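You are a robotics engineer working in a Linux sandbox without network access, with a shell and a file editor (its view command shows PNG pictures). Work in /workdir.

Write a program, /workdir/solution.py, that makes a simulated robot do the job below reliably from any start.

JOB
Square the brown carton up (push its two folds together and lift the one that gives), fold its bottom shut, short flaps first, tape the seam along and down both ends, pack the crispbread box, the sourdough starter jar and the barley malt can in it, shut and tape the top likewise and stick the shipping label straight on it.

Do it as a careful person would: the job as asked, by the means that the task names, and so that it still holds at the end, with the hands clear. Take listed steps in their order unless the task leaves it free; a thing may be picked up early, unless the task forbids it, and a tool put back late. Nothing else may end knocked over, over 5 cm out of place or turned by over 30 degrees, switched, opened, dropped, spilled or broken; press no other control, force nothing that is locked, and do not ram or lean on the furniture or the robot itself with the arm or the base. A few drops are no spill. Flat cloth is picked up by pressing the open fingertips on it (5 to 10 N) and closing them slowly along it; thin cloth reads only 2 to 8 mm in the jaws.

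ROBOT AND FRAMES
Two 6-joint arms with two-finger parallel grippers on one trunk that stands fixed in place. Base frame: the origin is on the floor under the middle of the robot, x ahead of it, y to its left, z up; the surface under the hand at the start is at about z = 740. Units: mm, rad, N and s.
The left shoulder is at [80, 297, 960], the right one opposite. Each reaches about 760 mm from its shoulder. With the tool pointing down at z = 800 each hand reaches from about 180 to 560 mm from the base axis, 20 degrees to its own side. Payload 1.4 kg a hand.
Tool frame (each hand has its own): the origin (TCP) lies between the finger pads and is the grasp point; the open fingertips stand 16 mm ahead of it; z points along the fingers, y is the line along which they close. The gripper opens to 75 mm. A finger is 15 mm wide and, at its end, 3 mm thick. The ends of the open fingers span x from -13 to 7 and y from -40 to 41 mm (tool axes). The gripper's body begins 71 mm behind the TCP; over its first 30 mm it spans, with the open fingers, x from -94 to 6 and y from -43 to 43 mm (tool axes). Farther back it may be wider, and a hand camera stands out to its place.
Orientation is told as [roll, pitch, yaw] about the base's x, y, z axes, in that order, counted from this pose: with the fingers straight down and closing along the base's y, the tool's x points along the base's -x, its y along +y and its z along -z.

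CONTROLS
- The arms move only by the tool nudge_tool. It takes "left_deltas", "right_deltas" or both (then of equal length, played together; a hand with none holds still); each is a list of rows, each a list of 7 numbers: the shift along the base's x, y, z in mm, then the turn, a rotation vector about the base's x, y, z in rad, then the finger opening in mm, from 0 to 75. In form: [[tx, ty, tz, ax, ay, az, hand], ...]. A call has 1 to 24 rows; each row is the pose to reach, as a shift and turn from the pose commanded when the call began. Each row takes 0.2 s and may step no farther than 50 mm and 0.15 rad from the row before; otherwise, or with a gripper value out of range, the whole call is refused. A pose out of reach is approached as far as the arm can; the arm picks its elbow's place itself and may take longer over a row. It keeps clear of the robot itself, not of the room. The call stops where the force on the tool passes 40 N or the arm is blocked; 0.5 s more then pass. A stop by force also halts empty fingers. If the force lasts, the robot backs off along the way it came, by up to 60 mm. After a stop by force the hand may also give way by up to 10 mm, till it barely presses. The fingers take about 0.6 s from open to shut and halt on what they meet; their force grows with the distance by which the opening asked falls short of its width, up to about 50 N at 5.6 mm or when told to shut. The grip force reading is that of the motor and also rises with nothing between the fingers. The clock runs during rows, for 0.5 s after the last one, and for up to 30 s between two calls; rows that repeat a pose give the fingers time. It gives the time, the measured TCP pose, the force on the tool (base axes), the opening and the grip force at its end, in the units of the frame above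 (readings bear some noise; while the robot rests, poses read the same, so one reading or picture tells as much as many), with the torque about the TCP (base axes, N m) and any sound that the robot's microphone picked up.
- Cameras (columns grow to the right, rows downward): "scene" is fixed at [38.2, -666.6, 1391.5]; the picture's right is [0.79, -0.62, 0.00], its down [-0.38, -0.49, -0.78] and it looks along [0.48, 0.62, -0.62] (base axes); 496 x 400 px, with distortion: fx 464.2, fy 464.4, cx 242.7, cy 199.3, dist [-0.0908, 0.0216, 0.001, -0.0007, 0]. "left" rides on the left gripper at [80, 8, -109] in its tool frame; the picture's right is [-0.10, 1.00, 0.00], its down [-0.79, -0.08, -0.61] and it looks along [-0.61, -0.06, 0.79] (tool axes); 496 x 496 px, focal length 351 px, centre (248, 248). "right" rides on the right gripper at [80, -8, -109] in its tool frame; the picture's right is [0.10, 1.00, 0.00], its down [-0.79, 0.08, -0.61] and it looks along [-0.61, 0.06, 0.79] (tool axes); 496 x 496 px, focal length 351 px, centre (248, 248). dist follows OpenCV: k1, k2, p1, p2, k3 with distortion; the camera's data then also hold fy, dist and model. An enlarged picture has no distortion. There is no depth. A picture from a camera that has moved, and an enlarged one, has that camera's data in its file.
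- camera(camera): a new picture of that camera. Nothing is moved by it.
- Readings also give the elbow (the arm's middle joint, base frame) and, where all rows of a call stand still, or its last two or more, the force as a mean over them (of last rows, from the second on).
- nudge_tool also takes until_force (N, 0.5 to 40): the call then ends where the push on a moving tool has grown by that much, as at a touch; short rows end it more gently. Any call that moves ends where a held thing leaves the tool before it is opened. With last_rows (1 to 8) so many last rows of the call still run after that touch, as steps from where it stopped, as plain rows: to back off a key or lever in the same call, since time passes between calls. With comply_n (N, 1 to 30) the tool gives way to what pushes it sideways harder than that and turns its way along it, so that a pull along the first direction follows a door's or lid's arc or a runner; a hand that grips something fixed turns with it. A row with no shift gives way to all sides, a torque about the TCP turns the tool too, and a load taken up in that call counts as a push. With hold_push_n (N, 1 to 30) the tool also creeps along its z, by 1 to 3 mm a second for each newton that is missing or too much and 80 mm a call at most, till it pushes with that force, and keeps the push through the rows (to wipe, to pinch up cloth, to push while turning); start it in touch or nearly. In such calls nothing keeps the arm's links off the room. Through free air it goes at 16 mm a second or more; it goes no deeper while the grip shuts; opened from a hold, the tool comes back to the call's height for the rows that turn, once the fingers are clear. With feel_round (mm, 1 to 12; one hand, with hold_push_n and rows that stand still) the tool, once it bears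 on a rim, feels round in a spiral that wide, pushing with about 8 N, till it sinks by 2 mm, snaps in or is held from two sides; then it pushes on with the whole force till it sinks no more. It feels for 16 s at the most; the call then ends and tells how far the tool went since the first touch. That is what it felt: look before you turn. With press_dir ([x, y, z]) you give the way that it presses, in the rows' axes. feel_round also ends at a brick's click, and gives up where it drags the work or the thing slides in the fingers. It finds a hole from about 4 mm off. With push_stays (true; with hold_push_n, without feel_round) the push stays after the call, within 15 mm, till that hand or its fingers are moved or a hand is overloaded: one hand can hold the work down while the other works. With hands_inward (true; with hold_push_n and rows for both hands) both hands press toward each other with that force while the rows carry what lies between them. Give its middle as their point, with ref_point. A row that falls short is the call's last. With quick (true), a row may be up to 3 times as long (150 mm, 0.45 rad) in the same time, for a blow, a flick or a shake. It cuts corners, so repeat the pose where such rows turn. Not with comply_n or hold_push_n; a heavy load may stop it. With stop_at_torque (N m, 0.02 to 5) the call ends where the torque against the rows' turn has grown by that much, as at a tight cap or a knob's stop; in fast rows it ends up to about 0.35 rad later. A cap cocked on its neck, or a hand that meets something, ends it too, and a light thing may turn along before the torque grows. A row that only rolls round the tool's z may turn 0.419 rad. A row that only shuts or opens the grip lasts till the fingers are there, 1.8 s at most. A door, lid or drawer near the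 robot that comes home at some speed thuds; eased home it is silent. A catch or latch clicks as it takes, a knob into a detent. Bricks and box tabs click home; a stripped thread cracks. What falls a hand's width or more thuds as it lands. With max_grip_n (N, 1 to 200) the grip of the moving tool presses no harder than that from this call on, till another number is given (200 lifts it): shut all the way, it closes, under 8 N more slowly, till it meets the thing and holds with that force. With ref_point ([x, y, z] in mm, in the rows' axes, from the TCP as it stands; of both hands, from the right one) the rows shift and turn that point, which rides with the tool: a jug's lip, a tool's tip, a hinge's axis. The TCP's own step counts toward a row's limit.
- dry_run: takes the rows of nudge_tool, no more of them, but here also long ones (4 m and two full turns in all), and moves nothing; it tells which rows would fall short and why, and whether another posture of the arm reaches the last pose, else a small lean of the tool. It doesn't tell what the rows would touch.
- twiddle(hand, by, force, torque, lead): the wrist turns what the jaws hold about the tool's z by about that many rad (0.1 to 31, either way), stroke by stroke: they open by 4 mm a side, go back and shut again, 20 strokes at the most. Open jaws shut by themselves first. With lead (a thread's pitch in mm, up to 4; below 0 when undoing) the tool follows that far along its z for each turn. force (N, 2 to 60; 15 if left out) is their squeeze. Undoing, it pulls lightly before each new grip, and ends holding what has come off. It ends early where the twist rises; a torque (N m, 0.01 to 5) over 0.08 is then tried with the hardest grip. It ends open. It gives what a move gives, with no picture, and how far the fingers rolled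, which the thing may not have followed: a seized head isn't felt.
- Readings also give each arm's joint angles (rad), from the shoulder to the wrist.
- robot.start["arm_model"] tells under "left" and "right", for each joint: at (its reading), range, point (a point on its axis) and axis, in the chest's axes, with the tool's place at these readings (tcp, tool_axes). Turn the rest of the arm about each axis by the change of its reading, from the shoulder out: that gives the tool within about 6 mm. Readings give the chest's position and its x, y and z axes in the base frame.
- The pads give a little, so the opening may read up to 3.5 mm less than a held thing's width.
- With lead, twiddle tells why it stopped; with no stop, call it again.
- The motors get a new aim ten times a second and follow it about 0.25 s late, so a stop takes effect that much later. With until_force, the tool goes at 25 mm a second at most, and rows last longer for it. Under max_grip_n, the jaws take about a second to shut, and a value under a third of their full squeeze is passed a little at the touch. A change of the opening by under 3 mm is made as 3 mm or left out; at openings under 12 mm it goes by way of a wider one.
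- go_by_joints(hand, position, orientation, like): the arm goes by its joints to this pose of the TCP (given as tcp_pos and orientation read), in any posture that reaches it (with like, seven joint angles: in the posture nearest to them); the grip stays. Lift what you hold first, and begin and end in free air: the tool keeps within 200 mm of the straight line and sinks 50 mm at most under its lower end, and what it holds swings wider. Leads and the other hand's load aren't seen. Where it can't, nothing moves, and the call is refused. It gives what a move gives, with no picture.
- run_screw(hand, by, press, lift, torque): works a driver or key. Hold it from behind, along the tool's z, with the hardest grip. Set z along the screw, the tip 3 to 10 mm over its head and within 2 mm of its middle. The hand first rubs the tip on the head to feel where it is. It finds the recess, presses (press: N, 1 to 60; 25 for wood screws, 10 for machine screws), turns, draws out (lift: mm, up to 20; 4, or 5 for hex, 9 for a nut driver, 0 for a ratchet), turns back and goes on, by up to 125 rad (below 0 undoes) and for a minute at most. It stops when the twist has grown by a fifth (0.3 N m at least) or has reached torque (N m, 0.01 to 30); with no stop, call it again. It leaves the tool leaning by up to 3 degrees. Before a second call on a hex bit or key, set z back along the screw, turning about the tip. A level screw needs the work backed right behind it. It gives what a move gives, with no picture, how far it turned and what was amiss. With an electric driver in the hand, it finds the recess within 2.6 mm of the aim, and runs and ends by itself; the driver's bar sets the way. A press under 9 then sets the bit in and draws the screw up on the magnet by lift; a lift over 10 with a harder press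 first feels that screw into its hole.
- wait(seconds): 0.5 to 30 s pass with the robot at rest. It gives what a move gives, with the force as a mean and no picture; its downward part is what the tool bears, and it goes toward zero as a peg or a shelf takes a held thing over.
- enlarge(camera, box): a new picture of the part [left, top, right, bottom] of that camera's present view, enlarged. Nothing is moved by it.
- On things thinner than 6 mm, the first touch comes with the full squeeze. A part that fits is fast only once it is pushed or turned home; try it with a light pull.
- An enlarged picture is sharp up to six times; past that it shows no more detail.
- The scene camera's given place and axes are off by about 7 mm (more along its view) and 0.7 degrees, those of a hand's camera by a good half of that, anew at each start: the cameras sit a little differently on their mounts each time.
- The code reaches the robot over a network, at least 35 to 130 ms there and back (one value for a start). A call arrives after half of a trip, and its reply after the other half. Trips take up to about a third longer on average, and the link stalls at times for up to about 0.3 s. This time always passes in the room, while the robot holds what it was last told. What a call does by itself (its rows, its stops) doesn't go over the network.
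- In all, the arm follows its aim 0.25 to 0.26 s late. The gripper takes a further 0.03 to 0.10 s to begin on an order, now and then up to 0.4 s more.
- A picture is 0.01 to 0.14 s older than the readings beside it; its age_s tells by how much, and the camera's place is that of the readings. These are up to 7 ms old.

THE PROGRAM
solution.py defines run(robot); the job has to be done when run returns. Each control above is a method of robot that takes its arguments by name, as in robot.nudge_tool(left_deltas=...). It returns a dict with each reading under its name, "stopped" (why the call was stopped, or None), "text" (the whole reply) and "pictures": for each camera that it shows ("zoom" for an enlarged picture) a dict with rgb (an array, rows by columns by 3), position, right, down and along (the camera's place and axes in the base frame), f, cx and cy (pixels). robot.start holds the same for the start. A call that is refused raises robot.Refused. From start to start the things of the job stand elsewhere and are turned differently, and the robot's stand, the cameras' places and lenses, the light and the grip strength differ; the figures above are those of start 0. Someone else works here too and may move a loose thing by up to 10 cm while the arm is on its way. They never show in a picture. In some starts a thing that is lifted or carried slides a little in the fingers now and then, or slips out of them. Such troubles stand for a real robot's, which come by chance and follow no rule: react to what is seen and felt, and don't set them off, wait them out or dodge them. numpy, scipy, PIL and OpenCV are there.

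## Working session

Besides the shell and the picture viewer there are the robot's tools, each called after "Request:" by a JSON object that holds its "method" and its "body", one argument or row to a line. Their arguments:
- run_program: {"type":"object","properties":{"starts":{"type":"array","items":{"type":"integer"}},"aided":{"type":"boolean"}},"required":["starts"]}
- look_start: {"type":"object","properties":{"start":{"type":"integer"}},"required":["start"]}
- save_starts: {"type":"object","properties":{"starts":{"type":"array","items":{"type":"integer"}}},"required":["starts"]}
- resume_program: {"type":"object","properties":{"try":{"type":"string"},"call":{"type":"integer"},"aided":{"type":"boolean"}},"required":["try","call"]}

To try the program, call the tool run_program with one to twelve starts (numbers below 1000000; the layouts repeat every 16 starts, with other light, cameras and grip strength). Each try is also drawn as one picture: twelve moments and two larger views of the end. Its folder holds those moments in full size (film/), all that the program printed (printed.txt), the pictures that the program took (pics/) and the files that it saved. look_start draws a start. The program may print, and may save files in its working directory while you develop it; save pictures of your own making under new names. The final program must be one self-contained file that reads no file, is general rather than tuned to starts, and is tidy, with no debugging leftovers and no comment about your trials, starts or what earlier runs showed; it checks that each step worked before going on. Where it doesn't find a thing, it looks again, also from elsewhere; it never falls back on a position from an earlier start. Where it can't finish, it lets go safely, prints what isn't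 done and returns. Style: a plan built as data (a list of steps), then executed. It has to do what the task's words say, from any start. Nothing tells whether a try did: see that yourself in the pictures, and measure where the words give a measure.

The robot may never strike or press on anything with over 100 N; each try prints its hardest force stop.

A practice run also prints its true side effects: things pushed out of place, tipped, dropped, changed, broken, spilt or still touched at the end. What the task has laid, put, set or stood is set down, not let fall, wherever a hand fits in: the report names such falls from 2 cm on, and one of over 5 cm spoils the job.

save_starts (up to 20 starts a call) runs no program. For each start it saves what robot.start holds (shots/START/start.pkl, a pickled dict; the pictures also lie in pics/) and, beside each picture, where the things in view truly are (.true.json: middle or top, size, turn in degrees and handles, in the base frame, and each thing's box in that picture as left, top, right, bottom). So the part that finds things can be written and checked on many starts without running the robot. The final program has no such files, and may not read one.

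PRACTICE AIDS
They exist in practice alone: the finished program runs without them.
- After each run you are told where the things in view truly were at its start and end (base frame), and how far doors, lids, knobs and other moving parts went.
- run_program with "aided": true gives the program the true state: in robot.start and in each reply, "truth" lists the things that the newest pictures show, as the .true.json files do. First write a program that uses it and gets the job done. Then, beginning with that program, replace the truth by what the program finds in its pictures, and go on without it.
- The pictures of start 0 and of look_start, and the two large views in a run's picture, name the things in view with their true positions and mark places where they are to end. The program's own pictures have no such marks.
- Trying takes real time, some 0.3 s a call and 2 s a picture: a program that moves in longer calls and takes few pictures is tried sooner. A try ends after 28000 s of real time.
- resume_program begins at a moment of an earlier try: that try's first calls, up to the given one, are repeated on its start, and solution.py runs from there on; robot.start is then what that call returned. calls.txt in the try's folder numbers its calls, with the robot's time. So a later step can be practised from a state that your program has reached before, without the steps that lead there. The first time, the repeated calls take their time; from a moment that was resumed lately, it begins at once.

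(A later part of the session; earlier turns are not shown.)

```bash
cd /workdir; ls; cat dev/exp.py; wc -l src/*.py
```

```text
dev
pics
runs
shots
solution.py
src
src_083
src_088
start0
tmp
def run(robot):
    begin(robot); r0 = robot.start; p0 = vec(*r0['right_tcp_pos']); q0 = vec(*r0['right_joint angles']); cum = np.zeros(4); last = [r0['clock']]
    def go(tag, *rows):
        nonlocal cum
        r = robot.nudge_tool(right_deltas=[[x, 0, z, 0, math.radians(a), 0, 0] for x, z, a in rows])
        cum[:3] += rows[-1]
        print(tag, len(rows), 'cmd', f1(cum[:3]), 'at', f1((vec(*r['right_tcp_pos']) - p0)[::2]), 'dq', ((vec(*r['right_joint angles']) - q0) * 1000).round().astype(int)[[1, 3, 4]].tolist(), 'F', f1(r['right_wrist_force']), 'dt %.1f' % (r['clock'] - last[0]), r['stopped']); last[0] = r['clock']
        return r['stopped']
    for i in range(4): go('load', (9, 16, -2.7))
    for i in range(6):
        if go('up', (0, 8, 0)): return
    for tag, rows in (('down3', [(0, -8 * k, 0) for k in (1, 2, 3)]), ('up2', [(0, 8 * k, 0) for k in (1, 2)]), ('up2', [(0, 8 * k, 0) for k in (1, 2)]), ('up3', [(0, 8 * k, 0) for k in (1, 2, 3)]),
                      ('rest', [(0, 0, 0)] * 5), ('slow', [(0, 2 * k, 0) for k in range(1, 9)]), ('down', [(0, -10 * k, 0) for k in range(1, 6)]), ('up fast', [(0, 25 * k, 0) for k in (1, 2, 3)]),
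                      ('down', [(0, -10 * k, 0) for k in range(1, 7)]), ('up', [(0, 8 * k, 0) for k in range(1, 7)])):
        if go(tag, *rows): print('---')
   249 src/10_geometry.py
   415 src/20_arms.py
   318 src/30_vision.py
   212 src/40_things.py
   250 src/50_bench.py
   130 src/60_goods.py
   277 src/70_carton.py
   169 src/75_flaps.py
   169 src/80_tape.py
    76 src/85_pack.py
   103 src/87_label.py
    93 src/90_plan.py
  2461 total
```

```bash
cd /workdir; cat src/10_geometry.py src/20_arms.py
```

```text
"""Square a carton up, tape its bottom, pack it, tape its top and label it."""
import collections
import contextlib
import functools
import itertools
import math
import re

import cv2
import numpy as np
from scipy.spatial.transform import Rotation

# ---------------------------------------------------------------- geometry (mm; degrees unless said otherwise)

X, Y, Z = np.eye(3)
DOWN = np.diag([-1.0, 1.0, -1.0])
HANDS = ('left', 'right')
SIDE = {'left': 1.0, 'right': -1.0}
OTHER = {'left': 'right', 'right': 'left'}
TABLE = 740.0
CORNERS = np.array(list(itertools.product((-1.0, 1.0), repeat=3)))


def vec(*values):
    return np.array(values, float)


def norm(v):
    return float(np.linalg.norm(v))


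def unit(v):
    return np.asarray(v, float) / norm(v)


def sin(angle):
    return math.sin(math.radians(angle))


def cos(angle):
    return math.cos(math.radians(angle))


def wrap(angle, period=360.0):
    return (angle + period / 2) % period - period / 2


def heading(angle):
    return vec(cos(angle), sin(angle), 0.0)


def bearing(v):
    return math.degrees(math.atan2(v[1], v[0]))


def level(p, z):
    return vec(p[0], p[1], z)


def skew(v):
    return np.array([[0.0, -v[2], v[1]], [v[2], 0.0, -v[0]], [-v[1], v[0], 0.0]])


def spin(axis, radians):
    """Rotation matrices about a unit axis, for one angle or an array of them."""
    k = skew(axis)
    radians = np.asarray(radians, float)[..., None, None]
    return np.eye(3) + np.sin(radians) * k + (1 - np.cos(radians)) * (k @ k)


def turn(axis, angle):
    return spin(axis, math.radians(angle))


def rotvec(matrix):
    return Rotation.from_matrix(matrix).as_rotvec()


def from_rotvec(v):
    return spin(unit(v), norm(v)) if norm(v) > 1e-12 else np.eye(3)


class Pose:
    """A place p and axes R (as columns) in some frame."""

    def __init__(self, p=(0, 0, 0), R=None):
        self.p = np.array(p, float)
        self.R = np.eye(3) if R is None else np.array(R, float)

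    def __mul__(self, other):
        return Pose(self.p + self.R @ other.p, self.R @ other.R)

    def __call__(self, points):
        return np.asarray(points, float) @ self.R.T + self.p

    @property
    def yaw(self):
        return bearing(self.R[:, 0])

    def inv(self):
        return Pose(-self.R.T @ self.p, self.R.T)

    def shifted(self, shift):
        return Pose(self.p + shift, self.R)

    def turned(self, axis, angle, about=None):
        q = turn(axis, angle)
        about = self.p if about is None else about
        return Pose(about + q @ (self.p - about), q @ self.R)

    def toward(self, other, share):
        return Pose(self.p + share * (other.p - self.p), from_rotvec(share * rotvec(other.R @ self.R.T)) @ self.R)

    def gap_to(self, other):
        """Distance in mm and turn in rad."""
        return norm(other.p - self.p), norm(rotvec(other.R @ self.R.T))


def lying(x, y, z, yaw):
    return Pose((x, y, z), turn(Z, yaw))


def box_corners(low, high):
    return (vec(*low) + high) / 2 + CORNERS * (vec(*high) - low) / 2


def prism_corners(rim, low, high):
    return np.array([(x, y, z) for z in (low, high) for x, y in rim], float)


def drum_corners(centre, radius, low, high):
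    return prism_corners([centre + radius * heading(a)[:2] for a in range(0, 360, 15)], low, high)


# ---------------------------------------------------------------- the arms' build (joint angles in rad)

JOINT_RANGE = np.array([[-2.583, 3.019], [-1.536, 2.059], [0.035, 3.054],
                        [-1.536, 1.536], [0.035, 3.107], [-2.059, 2.059]])
UPPER_ARM, FOREARM, WRIST, HAND = vec(0, 0, 264), vec(245, 0, 60), vec(0, 0, -74), vec(44, 0, 166.3)
FOOT = {hand: vec(60, 300 * SIDE[hand], 960) for hand in HANDS}
TIP = vec(-3, 0, 16)


def arm_chain(hand, q):
    """Joint places, joint axes, and the tool's place and axes, for one set of joint angles or an array of them."""
    s = SIDE[hand]
    plane = spin(Z, -s * q[..., 0])
    upper = plane @ spin(Y, q[..., 1])
    fore = upper @ spin(Y, q[..., 2] - math.pi / 2)
    link = fore @ spin(Y, q[..., 3] - math.pi / 2)
    swung = link @ spin(X, s * (q[..., 4] - math.pi / 2))
    tool = swung @ spin(Z, s * q[..., 5]) @ DOWN
    base = FOOT[hand] + 0 * plane[..., 0]
    shoulder = base + 20 * plane[..., 0]
    elbow = shoulder + upper @ UPPER_ARM
    wrist = elbow + fore @ FOREARM
    centre = wrist + link @ WRIST
    places = np.stack([base, shoulder, elbow, wrist, centre, centre], -2)
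    axes = np.stack([-s * plane[..., 2]] + 3 * [plane[..., 1]] + [s * link[..., 0], s * swung[..., 2]], -2)
    return places, axes, centre + tool @ HAND, tool


def tool_at(hand, q):
    return Pose(*arm_chain(hand, q)[2:])


def jacobian(hand, q, point=None):
    """How a point that rides on the tool shifts (mm) and turns with each joint."""
    places, axes, tcp, _ = arm_chain(hand, q)
    return np.vstack([np.cross(axes, (tcp if point is None else point) - places).T, axes.T])


def joint_torques(hand, q, force, at):
    """Torques (N m) with which the joints give a force at a point of the tool."""
    return jacobian(hand, q, tool_at(hand, q)(at))[:3].T @ force / 1000


def own_weight(hand, q):
    """Torques (N m) with which the joints bear the arm."""
    places, axes, tcp, tool = arm_chain(hand, q)
    masses = ((1.47, (places[1] + places[2]) / 2, 2), (0.98, (places[2] + places[3]) / 2, 3), (0.47, places[3], 3),
              (0.40, places[4], 4), (0.87, tcp + tool @ vec(-39, 0, -101), 6))
    return sum(9.81e-3 * mass * np.cross(axes, place - places)[:, 2] * (np.arange(6) < joints)
               for mass, place, joints in masses)


def joints_for(hand, pose):
    """Joint angles (elbow up) for a tool pose, and the least room to a joint's end (below 0: out of reach).

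    A millimetre short of the arm's full stretch counts as 0.01 rad.
    """
    s = SIDE[hand]
    centre = pose.p - pose.R @ HAND - FOOT[hand]
    swing = math.atan2(centre[1], centre[0])
    local = spin(Z, -swing) @ pose.R
    sideways = math.asin(np.clip(local[1, 2], -1, 1))
    pitch = math.atan2(-local[0, 2], -local[2, 2])
    rest = (spin(Y, pitch) @ spin(X, sideways)).T @ local @ DOWN
    out = math.hypot(centre[0], centre[1]) - 20 - WRIST[2] * math.sin(pitch)
    up = centre[2] - WRIST[2] * math.cos(pitch)
    upper, fore = norm(UPPER_ARM), norm(FOREARM)
    cosine = (out ** 2 + up ** 2 - upper ** 2 - fore ** 2) / (2 * upper * fore)
    bend = math.acos(np.clip(cosine, -1, 1))
    shoulder = math.atan2(out, up) - math.atan2(fore * math.sin(bend), upper + fore * math.cos(bend))
    elbow = bend + math.atan2(FOREARM[2], FOREARM[0])
    q = vec(-s * swing, shoulder, elbow, wrap(pitch + math.pi - shoulder - elbow, 2 * math.pi),
            math.pi / 2 + s * sideways, s * math.atan2(rest[1, 0], rest[0, 0]))
    slack = upper + fore - math.hypot(out, up) - 4
    return q, min(np.min(q - JOINT_RANGE[:, 0]), np.min(JOINT_RANGE[:, 1] - q), slack / 100)


def down(yaw=0.0, lean=0.0, side=0.0):
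    """Tool axes: the fingers swing from straight down by `lean` toward the heading `yaw` and by `side` to its left."""
    return turn(Z, yaw) @ turn(Y, -lean) @ turn(X, side) @ DOWN


def tool_axes(along, back):
    """Tool axes with z along the fingers and x (the camera's side) as near to `back` as can be."""
    z = unit(along)
    x = unit(back - z * np.dot(back, z))
    return np.column_stack([x, np.cross(z, x), z])


def placed(point, R, local=TIP):
    """The tool pose with axes R that puts a point of the tool, by default the fingertips, at a place."""
    return Pose(point - R @ local, R)


def hand_balls(hand, gap):
    """Balls (x, y, z, radius in tool axes) that cover the fingers, the gripper and its camera."""
    s = SIDE[hand]
    finger = ((-3, 12, 5, 0), (-8, -5, 10, -1), (-12, -25, 15, -2), (-6, -56, 14, 7), (-42, -52, 18, 2), (-68, -62, 12, 9))
    balls = [(x, k * (gap / 2 + out), z, r) for k in (1, -1) for x, z, r, out in finger]
    balls += [(x, y, -87, 19) for x in (-77, -44, -11) for y in (-26, 0, 26)]
    balls += [(-44, 0, z, 33) for z in (-120, -145, -166)]
    return np.array(balls + [(85, 8 * s, -120, 19), (55, 6 * s, -130, 9), (25, 3 * s, -138, 9)], float)


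def arm_balls(hand, q, on_tool):
    """Middles and radii of balls that cover the arm and what rides on its tool."""
    places, axes, tcp, tool = arm_chain(hand, q)
    middles = [tcp[..., None, :] + on_tool[:, :3] @ np.swapaxes(tool, -1, -2)]
    radii = [on_tool[:, 3]]
    for first, shares, radius in ((1, np.linspace(0.3, 1, 5), 48), (2, np.linspace(0.14, 1, 7), 42), (3, vec(0.5), 40)):
        start, end = places[..., first, None, :], places[..., first + 1, None, :]
        middles.append(start + shares[:, None] * (end - start))
        radii.append(np.full(len(shares), radius))
    middles.append(places[..., 4, None, :] + SIDE[hand] * vec(40, 68)[:, None] * axes[..., 4, None, :])
    return np.concatenate(middles, -2), np.concatenate(radii + [vec(33, 33)])


# ---------------------------------------------------------------- moving the arms

STIFFNESS = vec(80, 80, 80, 10, 10, 10)
FRICTION = vec(6.5, 11, 17.5, 21.5, 19.5, 15.5) / 1000
LOAD_FRICTION = vec(0, 1.7, 0, 0, 0, 0) / 1000
SAG = vec(0, 0.55, 0.45, 0, 0, 0) / 1000
FLEX = vec(0, 0.8, 0.6, 5, 9, 9) / 1000
PLAY = vec(3, 0.8, 0.6, 2.1, 3, 2.5) / 1000
MOST_LEAD = 0.52
FULL_GRIP = 200
NO_FORCE = np.zeros(3)
# Unknown errors. For each arm: six joint zeros, its foot's shift and turn, its camera's shift and turn.
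ERROR_SLOT = {'left': slice(0, 18), 'right': slice(18, 36), 'scene': slice(36, 42)}
ERROR_SIZE = np.r_[2 * [0.015, 0.015, 0.015, 0.05, 0.035, 0.04, 2, 2, 2, 0.004, 0.004, 0.001,
                        3, 3, 3, 0.006, 0.006, 0.006], 5, 5, 5, 0.008, 0.008, 0.008]


def first_errors():
    """The errors to start from and their covariance; the joint zeros cancel at the middle of the work space."""
    errors, mixing = np.zeros(len(ERROR_SIZE)), np.eye(len(ERROR_SIZE))
    for hand in HANDS:
        at = ERROR_SLOT[hand].start
        errors[at + 8], errors[at + 10] = -3.0, -0.015
        middle = joints_for(hand, Pose((375, 250 * SIDE[hand], 900), DOWN))[0]
        mixing[at + 6:at + 9, at:at + 6] = -jacobian(hand, middle)[:3]
    return errors, mixing @ np.diag(ERROR_SIZE ** 2) @ mixing.T


def displaced(pose, error):
    return Pose(pose.p + error[:3], from_rotvec(error[3:]) @ pose.R)


def footing(hand, errors):
    """How the whole arm is displaced."""
    return displaced(Pose(FOOT[hand]), errors[ERROR_SLOT[hand]][6:12]) * Pose(-FOOT[hand])


def true_tool(hand, q, errors):
    return footing(hand, errors) * tool_at(hand, q + errors[ERROR_SLOT[hand]][:6])


class Trouble(Exception):
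    """A step has not worked."""


class Way:
    """A pose that a hand passes, with its finger gap there and the force that it gives at the tool point `at`."""

    def __init__(self, pose, gap=None, force=NO_FORCE, at=TIP, pace=35.0, rest=0):
        self.pose, self.gap, self.force, self.at, self.pace, self.rest = pose, gap, force, at, pace, rest

    def toward(self, other, share, gap):
        weights = vec((1 - share) * norm(self.force), share * norm(other.force)) + 1e-9
        return Way(self.pose.toward(other.pose, share), gap, self.force + share * (other.force - self.force),
                   weights @ [self.at, other.at] / weights.sum())


class Load:
    """What a hand carries: its weight, its middle of mass and balls that cover it, in tool axes."""

    def __init__(self, weight=0.0, middle=NO_FORCE, balls=()):
        self.weight, self.middle, self.balls = weight, middle, np.reshape(balls, (-1, 4))


class Arms:
    """Moves both hands to true poses, allowing for the joints' errors, friction and give."""

    def __init__(self, robot):
        self.robot = robot
        self.reply = robot.start
        self.errors, self.doubt = first_errors()
        self.load = {hand: Load() for hand in HANDS}
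        self.gap = {hand: float(np.clip(self.reply[hand + '_finger_gap'], 0, 75)) for hand in HANDS}
        self.sent, self.goal, self.drag, self.trim = {}, {}, {}, {}
        self.most_grip = dict.fromkeys(HANDS, FULL_GRIP)
        self.adrift = set()
        self.heard = ''
        for hand in HANDS:
            self.take_stock(hand)

    def take_stock(self, hand):
        """The hand is commanded to where it is."""
        self.sent[hand] = self.reading(hand)
        self.drag[hand], self.trim[hand] = np.zeros(6), np.zeros(6)
        self.goal[hand] = Way(self.sent[hand])
        self.goal[hand] = Way(self.pose(hand), None, -self.load[hand].weight * Z, self.load[hand].middle)

    def call(self, control, **arguments):
        reply = getattr(self.robot, control)(**arguments)
        if 'left_tcp_pos' in reply:
            self.reply = reply
        if control not in ('camera', 'enlarge'):
            self.heard += ' '.join(re.findall(r'heard: (.*)', reply['text'])) + ' '
        return reply

    def reading(self, hand):
        angles = Rotation.from_euler('xyz', self.reply[hand + '_orientation'])
        return Pose(self.reply[hand + '_tcp_pos'], angles.as_matrix() @ DOWN)

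    def opening(self, hand):
        return self.reply[hand + '_finger_gap']

    def force(self, hand):
        return np.array(self.reply[hand + '_wrist_force'], float)

    def effort(self, hand, q, way):
        """Joint torques for the load and the push; a push is kept below what would count as a blocked arm."""
        load, push = self.load[hand], joint_torques(hand, q, way.force, way.at)
        if norm(way.force) > 15:
            push /= max(1.0, norm(jacobian(hand, q)[3:] @ (push / STIFFNESS)) / MOST_LEAD)
        return joint_torques(hand, q, load.weight * Z, load.middle) + push

    def give(self, hand, way):
        """How far the command has to lie beyond the pose for the load and the push."""
        q = joints_for(hand, way.pose)[0]
        return jacobian(hand, q)[:3] @ (self.effort(hand, q, way) / STIFFNESS)

    def bent_joints(self, hand):
        """The joint angles as read, with the links' bend but without the zeros' errors."""
        q = joints_for(hand, self.reading(hand))[0]
        return q - FLEX * (own_weight(hand, q) + self.effort(hand, q, self.goal[hand])) - PLAY * self.drag[hand]

    def pose(self, hand):
        return true_tool(hand, self.bent_joints(hand), self.errors)

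    def joints(self, hand, pose):
        return joints_for(hand, footing(hand, self.errors).inv() * pose)

    def room(self, hand, pose):
        return self.joints(hand, pose)[1]

    def tip(self, hand):
        return self.pose(hand)(TIP)

    def aim(self, hand):
        return self.goal[hand].pose

    def miss(self, hand):
        return norm(self.tip(hand) - self.aim(hand)(TIP))

    def on_tool(self, hand, gap=None):
        gap = max(self.gap[hand], self.opening(hand)) if gap is None else gap
        return np.vstack([hand_balls(hand, gap), self.load[hand].balls])

    def command_for(self, hand, q, way, drag):
        effort, weight = self.effort(hand, q, way), own_weight(hand, q)
        q = (q - self.errors[ERROR_SLOT[hand]][:6] + self.trim[hand] + FLEX * (weight + effort) + SAG * weight
             + effort / STIFFNESS + drag * (FRICTION + LOAD_FRICTION * np.abs(weight + effort) + PLAY))
        return np.clip(q, JOINT_RANGE[:, 0] + 0.01, JOINT_RANGE[:, 1] - 0.01)

    def spread(self, stages):
        """Cuts stages (each a dict of hand: Way) into short steps."""
        last, gaps, steps = dict(self.goal), dict(self.gap), []
        for stage in stages:
            count = 1
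            for hand, way in stage.items():
                shift, angle = last[hand].pose.gap_to(way.pose)
                push = norm(self.give(hand, way) - self.give(hand, Way(way.pose, None, last[hand].force, last[hand].at)))
                count = max(count, math.ceil(max(shift / way.pace, angle / min(0.13, 0.04 + way.pace / 400), push / 22) - 0.01))
                gaps[hand] = gaps[hand] if way.gap is None else way.gap
            for i in range(count + max(way.rest for way in stage.values())):
                share = min(1.0, (i + 1) / count)
                steps.append({hand: last[hand].toward(way, share, gaps[hand]) for hand, way in stage.items()})
            last.update(stage)
        return steps

    def first_of(self, steps):
        """As many steps as one call takes: a push that grows much within a call would count as a blocked arm."""
        before = {hand: self.give(hand, self.goal[hand]) for hand in HANDS}
        for count, step in enumerate(steps[1:24], 1):
            if any(norm(self.give(hand, way) - before[hand]) > 36 for hand, way in step.items()):
                return steps[:count]
        return steps[:24]

    def rows_for(self, steps):
        """For each row and each hand that it moves: the pose to command, the Way and the joints' drag."""
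        sent, drag, rows = dict(self.sent), dict(self.drag), []
        joints = {hand: self.joints(hand, self.aim(hand))[0] for hand in HANDS}
        for number, step in enumerate(steps):
            wanted, count = {}, 1
            for hand, way in step.items():
                q, room = self.joints(hand, way.pose)
                if room < -0.2:
                    raise Trouble(f'the {hand} hand cannot reach {way.pose.p.round()}')
                drag[hand] = np.clip(drag[hand] + (q - joints[hand]) / 0.002, -1, 1)
                joints[hand] = q
                wanted[hand] = tool_at(hand, self.command_for(hand, q, way, drag[hand]))
                shift, angle = sent[hand].gap_to(wanted[hand])
                count = max(count, math.ceil(max(shift / 49, angle / 0.147)))
            rows += [(number, {hand: (sent[hand].toward(wanted[hand], (i + 1) / count), step[hand], drag[hand])
                               for hand in step}) for i in range(count)]
            sent.update(wanted)
        return rows

    def deltas(self, hand, rows):
        """The hand's rows for the robot, and its state after each of them."""
        sent, way = self.sent[hand], self.goal[hand]
        states = [(sent, Way(way.pose, self.gap[hand], way.force, way.at), self.drag[hand])]
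        for _, row in rows:
            states.append(row.get(hand, states[-1]))
        return [[*map(float, pose.p - sent.p), *map(float, rotvec(pose.R @ sent.R.T)), float(way.gap)]
                for pose, way, _ in states[1:]], states

    def run(self, *stages, **options):
        """Takes the hands through the stages."""
        steps, shortfalls = self.spread(stages), 0
        while steps:
            rows = self.rows_for(self.first_of(steps))
            while len(rows) > 24:
                rows = [row for row in rows if row[0] < rows[24][0]] or rows[:24]
            moves = {hand: self.deltas(hand, rows) for hand in HANDS if any(hand in row for _, row in rows)}
            reply = self.call('nudge_tool', **{hand + '_deltas': move[0] for hand, move in moves.items()}, **options)
            short = {hand: (int(row), float(by)) for hand, row, by in
                     re.findall(r'(\w+) hand out of reach.*?row (\d+).*?short by ([\d.]+)', reply['text'])}
            last = [int(row) for row in re.findall(r'row (\d+)', reply['stopped'] or '')]
            last = min(last + [row for row, _ in short.values()] + [len(rows)])
            for hand, (_, states) in moves.items():
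                self.sent[hand], self.goal[hand], self.drag[hand] = states[last]
                self.gap[hand] = self.goal[hand].gap
                if hand in short:
                    step = states[last - 1][0].gap_to(self.sent[hand])[0]
                    self.sent[hand] = self.sent[hand].toward(states[last - 1][0], short[hand][1] / max(step, short[hand][1], 1))
                    self.adrift.add(hand)
            steps = steps[rows[last - 1][0] + 1:]
            if reply['stopped']:
                steps = self.after_stop(reply['stopped'], shortfalls) + steps
            shortfalls += bool(short or reply['stopped'])
            if shortfalls > 6:
                raise Trouble('the arms cannot go that way')

    def after_stop(self, reason, shortfalls):
        """A stop leaves both hands commanded to where they are. Gives the steps that take them back to their goals.

        Card that leaves the fingers is no trouble, nor is an arm that lags once behind a growing push.
        """
        goals = dict(self.goal)
        for hand in HANDS:
            self.take_stock(hand)
        self.adrift.update(HANDS)
        loaded = any(self.load[hand].weight and f'{hand} hand' in reason for hand in HANDS)
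        if not ('left the tool' in reason and not loaded or 'blocked' in reason and not shortfalls):
            raise Trouble(reason.split(';')[0])
        return self.spread([goals])

    def grip(self, hands, gap, width=0.0, force=FULL_GRIP):
        """Sets the fingers, and waits till they are there, have met something that wide or stand still."""
        limit = {'max_grip_n': force} if any(self.most_grip[hand] != force for hand in hands) else {}
        self.most_grip.update(dict.fromkeys(hands, force))
        for _ in range(5):
            before = {hand: self.opening(hand) for hand in hands}
            self.run({hand: Way(way.pose, gap, way.force, way.at, rest=2) for hand, way in self.goal.items() if hand in hands}, **limit)
            if all(abs(self.opening(hand) - gap) < width + 2 or abs(self.opening(hand) - before[hand]) < 0.5 for hand in hands):
                break

    def ease_off(self):
        """Ends all pushes, and draws the hands a little away from where they work."""
        for hand in HANDS:
            pose, along = self.pose(hand), self.pose(hand).R[:, 2]
            self.run({hand: Way(pose, pace=15, rest=1)})
            if self.load[hand].balls.size:
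                shifts = [100 * Z, 50 * Z]
            else:
                shifts = [35 * Z - 60 * along, -60 * along, 40 * Z, -25 * along]
                if self.opening(hand) > self.gap[hand] + 1.5:
                    self.grip([hand], min(75.0, self.opening(hand) + 35))
            reachable = [pose.shifted(shift) for shift in shifts if self.room(hand, pose.shifted(shift)) > 0.03]
            self.run(*[{hand: Way(away, pace=12)} for away in reachable[:1]])

    def settle(self, *hands):
        """In free air: takes out the error that the joints' friction has left."""
        for _ in range(2):
            hands = [hand for hand in hands if self.miss(hand) > 2]
            for hand in hands:
                miss = self.joints(hand, self.aim(hand))[0] - self.joints(hand, self.pose(hand))[0]
                miss = np.where(np.abs(miss) > 0.0025, miss, 0).clip(-0.02, 0.02)
                self.trim[hand] = self.trim[hand] + np.where(miss * self.drag[hand] < 0, miss / 2, miss)
                self.drag[hand] = np.where(miss, np.sign(miss), self.drag[hand])
            if hands:
                self.run({hand: Way(self.aim(hand), rest=1) for hand in hands})

    def regain(self):
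        """In free air: makes sure again of the commanded pose after rows that fell short."""
        for hand in sorted(self.adrift):
            self.take_stock(hand)
            pose = self.sent[hand]
            try:
                self.call('go_by_joints', hand=hand, position=list(map(float, pose.p)),
                          orientation=list(map(float, Rotation.from_matrix(pose.R @ DOWN).as_euler('xyz'))),
                          like=list(map(float, self.reply[hand + '_joint angles'])))
            except self.robot.Refused:
                continue
            self.adrift.discard(hand)


# ---------------------------------------------------------------- free ways through the room

BODY = [(Pose((45, 0, 780)), vec(115, 425, 88)), (Pose((30, 0, 880)), vec(70, 400, 25))] \
    + [(Pose(FOOT[hand]), vec(62, 62, 60)) for hand in HANDS]
HOME = {hand: Pose((235, 325 * SIDE[hand], 965), down(-12 * SIDE[hand], 3)) for hand in HANDS}


def block(pose, low, high):
    """A box as its middle's pose and its half sizes."""
    return pose * Pose((vec(*low) + high) / 2), (vec(*high) - low) / 2


def off_block(middles, radii, pose, half):
    out = np.abs(pose.inv()(middles)) - half
    return (np.linalg.norm(np.maximum(out, 0), axis=-1) + np.minimum(out.max(-1), 0) - radii).min(-1)


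def off_balls(middles, radii, others, other_radii):
    apart = np.linalg.norm(middles[..., :, None, :] - others[..., None, :, :], axis=-1)
    return (apart - radii[:, None] - other_radii).min((-1, -2))


def joint_line(stations):
    """Joint angles in small steps through the stations."""
    line = [stations[0]]
    for start, end in zip(stations, stations[1:]):
        count = max(1, math.ceil(np.max(np.abs(end - start) / vec(0.07, 0.07, 0.07, 0.1, 0.1, 0.12))))
        line += [start + (end - start) * (i + 1) / count for i in range(count)]
    return np.array(line)


class Router:
    """Finds ways for the hands that keep clear of the blocks, the robot's body and each other."""

    MARGIN = 22.0
    ARM_MARGIN = 18.0

    def __init__(self, arms, blocks):
        self.arms, self.blocks = arms, blocks

    def clearance(self, hand, q, other=None, gap=None):
        """Free distance (mm) at joint angles q; `other` are the other arm's."""
        on_tool = self.arms.on_tool(hand, gap)
        middles, radii = arm_balls(hand, q, on_tool)
        n = len(on_tool)
        free = [off_block(middles, radii, *b) for b in self.blocks]
        free += [off_block(middles[..., :n, :], radii[:n], *b) for b in BODY]
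        free.append(off_balls(middles[..., :n, :], radii[:n], middles[..., n:n + 7, :], radii[n:n + 7]))
        if other is not None:
            others = arm_balls(OTHER[hand], other, self.arms.on_tool(OTHER[hand]))
            free.append(off_balls(middles, radii, *others) - self.ARM_MARGIN)
        return np.min(free, 0)

    def between(self, joints):
        """Free distance (mm) between the two arms at these joint angles."""
        return off_balls(*[part for hand, q in joints.items() for part in arm_balls(hand, q, self.arms.on_tool(hand))])

    def shortfall(self, hand, line, other):
        """By how much a line comes nearer to things than the margin, or than its own ends do."""
        free = self.clearance(hand, line, other)
        tips = arm_chain(hand, line)[2]
        wanted = np.full(len(line), self.MARGIN)
        for end in (0, -1):
            wanted = np.minimum(wanted, free[end] - 2 + 0.2 * np.linalg.norm(tips - tips[end], axis=1))
        return float(np.max(wanted - free))

    def line(self, hand, start, end, other=None):
        def raised(q, height):
            pose = tool_at(hand, q)
            for shift in (height * Z, height * Z - 0.3 * height * pose.R[:, 2], -height * pose.R[:, 2]):
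                if self.arms.room(hand, pose.shifted(shift)) > 0.03:
                    return joints_for(hand, pose.shifted(shift))[0]
            return np.clip(q - vec(0, height / 400, 0, 0, 0, 0), *JOINT_RANGE.T)

        firsts = [[]] + [[raised(start, height)] for height in (50, 110, 180)]
        lasts = [[]] + [[raised(end, height)] for height in (50, 110, 180)]
        dice = np.random.default_rng(0)
        middles = [[], [joints_for(hand, HOME[hand])[0]]]
        middles += [[np.clip((start + end) / 2 - vec(0, 0.2, 0, 0, 0, 0) + dice.normal(0, 0.35, 6),
                             JOINT_RANGE[:, 0] + 0.1, JOINT_RANGE[:, 1] - 0.1)] for _ in range(25)]
        lines = sorted((joint_line([start] + a + b + c + [end]) for a in firsts for b in middles for c in lasts),
                       key=len)
        best = None
        for line in lines:
            short = self.shortfall(hand, line, other)
            if best is None or short < best[0]:
                best = short, line
            if short <= 0:
                break
        return best

    def stages(self, targets, pace):
        """Stages that bring the hands to their target poses: together if that is safe, else in turn."""
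        starts = {hand: joints_for(hand, self.arms.aim(hand))[0] for hand in HANDS}
        ends = {hand: joints_for(hand, pose)[0] for hand, pose in targets.items()}
        for hand, pose in targets.items():
            if self.arms.room(hand, pose) < -0.15:
                raise Trouble(f'the {hand} hand cannot reach {pose.p.round()}')
        plans = []
        if len(targets) == 2:
            lines = {hand: self.line(hand, starts[hand], ends[hand])[1] for hand in HANDS}
            shares = np.linspace(0, 1, max(len(line) for line in lines.values()))
            lines = {hand: np.column_stack([np.interp(shares, np.linspace(0, 1, len(line)), q) for q in line.T])
                     for hand, line in lines.items()}
            plans.append((max(self.shortfall(hand, lines[hand], lines[OTHER[hand]]) for hand in HANDS),
                          [{hand: lines[hand][i] for hand in HANDS} for i in range(1, len(shares))]))
        for order in itertools.permutations(targets):
            if not plans or min(short for short, _ in plans) > 0:
                now, worst, plan = dict(starts), -math.inf, []
                for hand in order:
                    if plan:
                        worst = max(worst, min(self.between(starts), self.between(ends), 40.0) - self.between(now))
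                    short, line = self.line(hand, starts[hand], ends[hand], now[OTHER[hand]])
                    now[hand], worst, plan = ends[hand], max(worst, short), plan + [{hand: q} for q in line[1:]]
                plans.append((worst, plan))
        short, plan = min(plans, key=lambda p: p[0])
        if short > self.MARGIN:
            raise Trouble('there is no free way for the hands')
        return [{hand: Way(tool_at(hand, q), pace=pace) for hand, q in step.items()} for step in plan]
```

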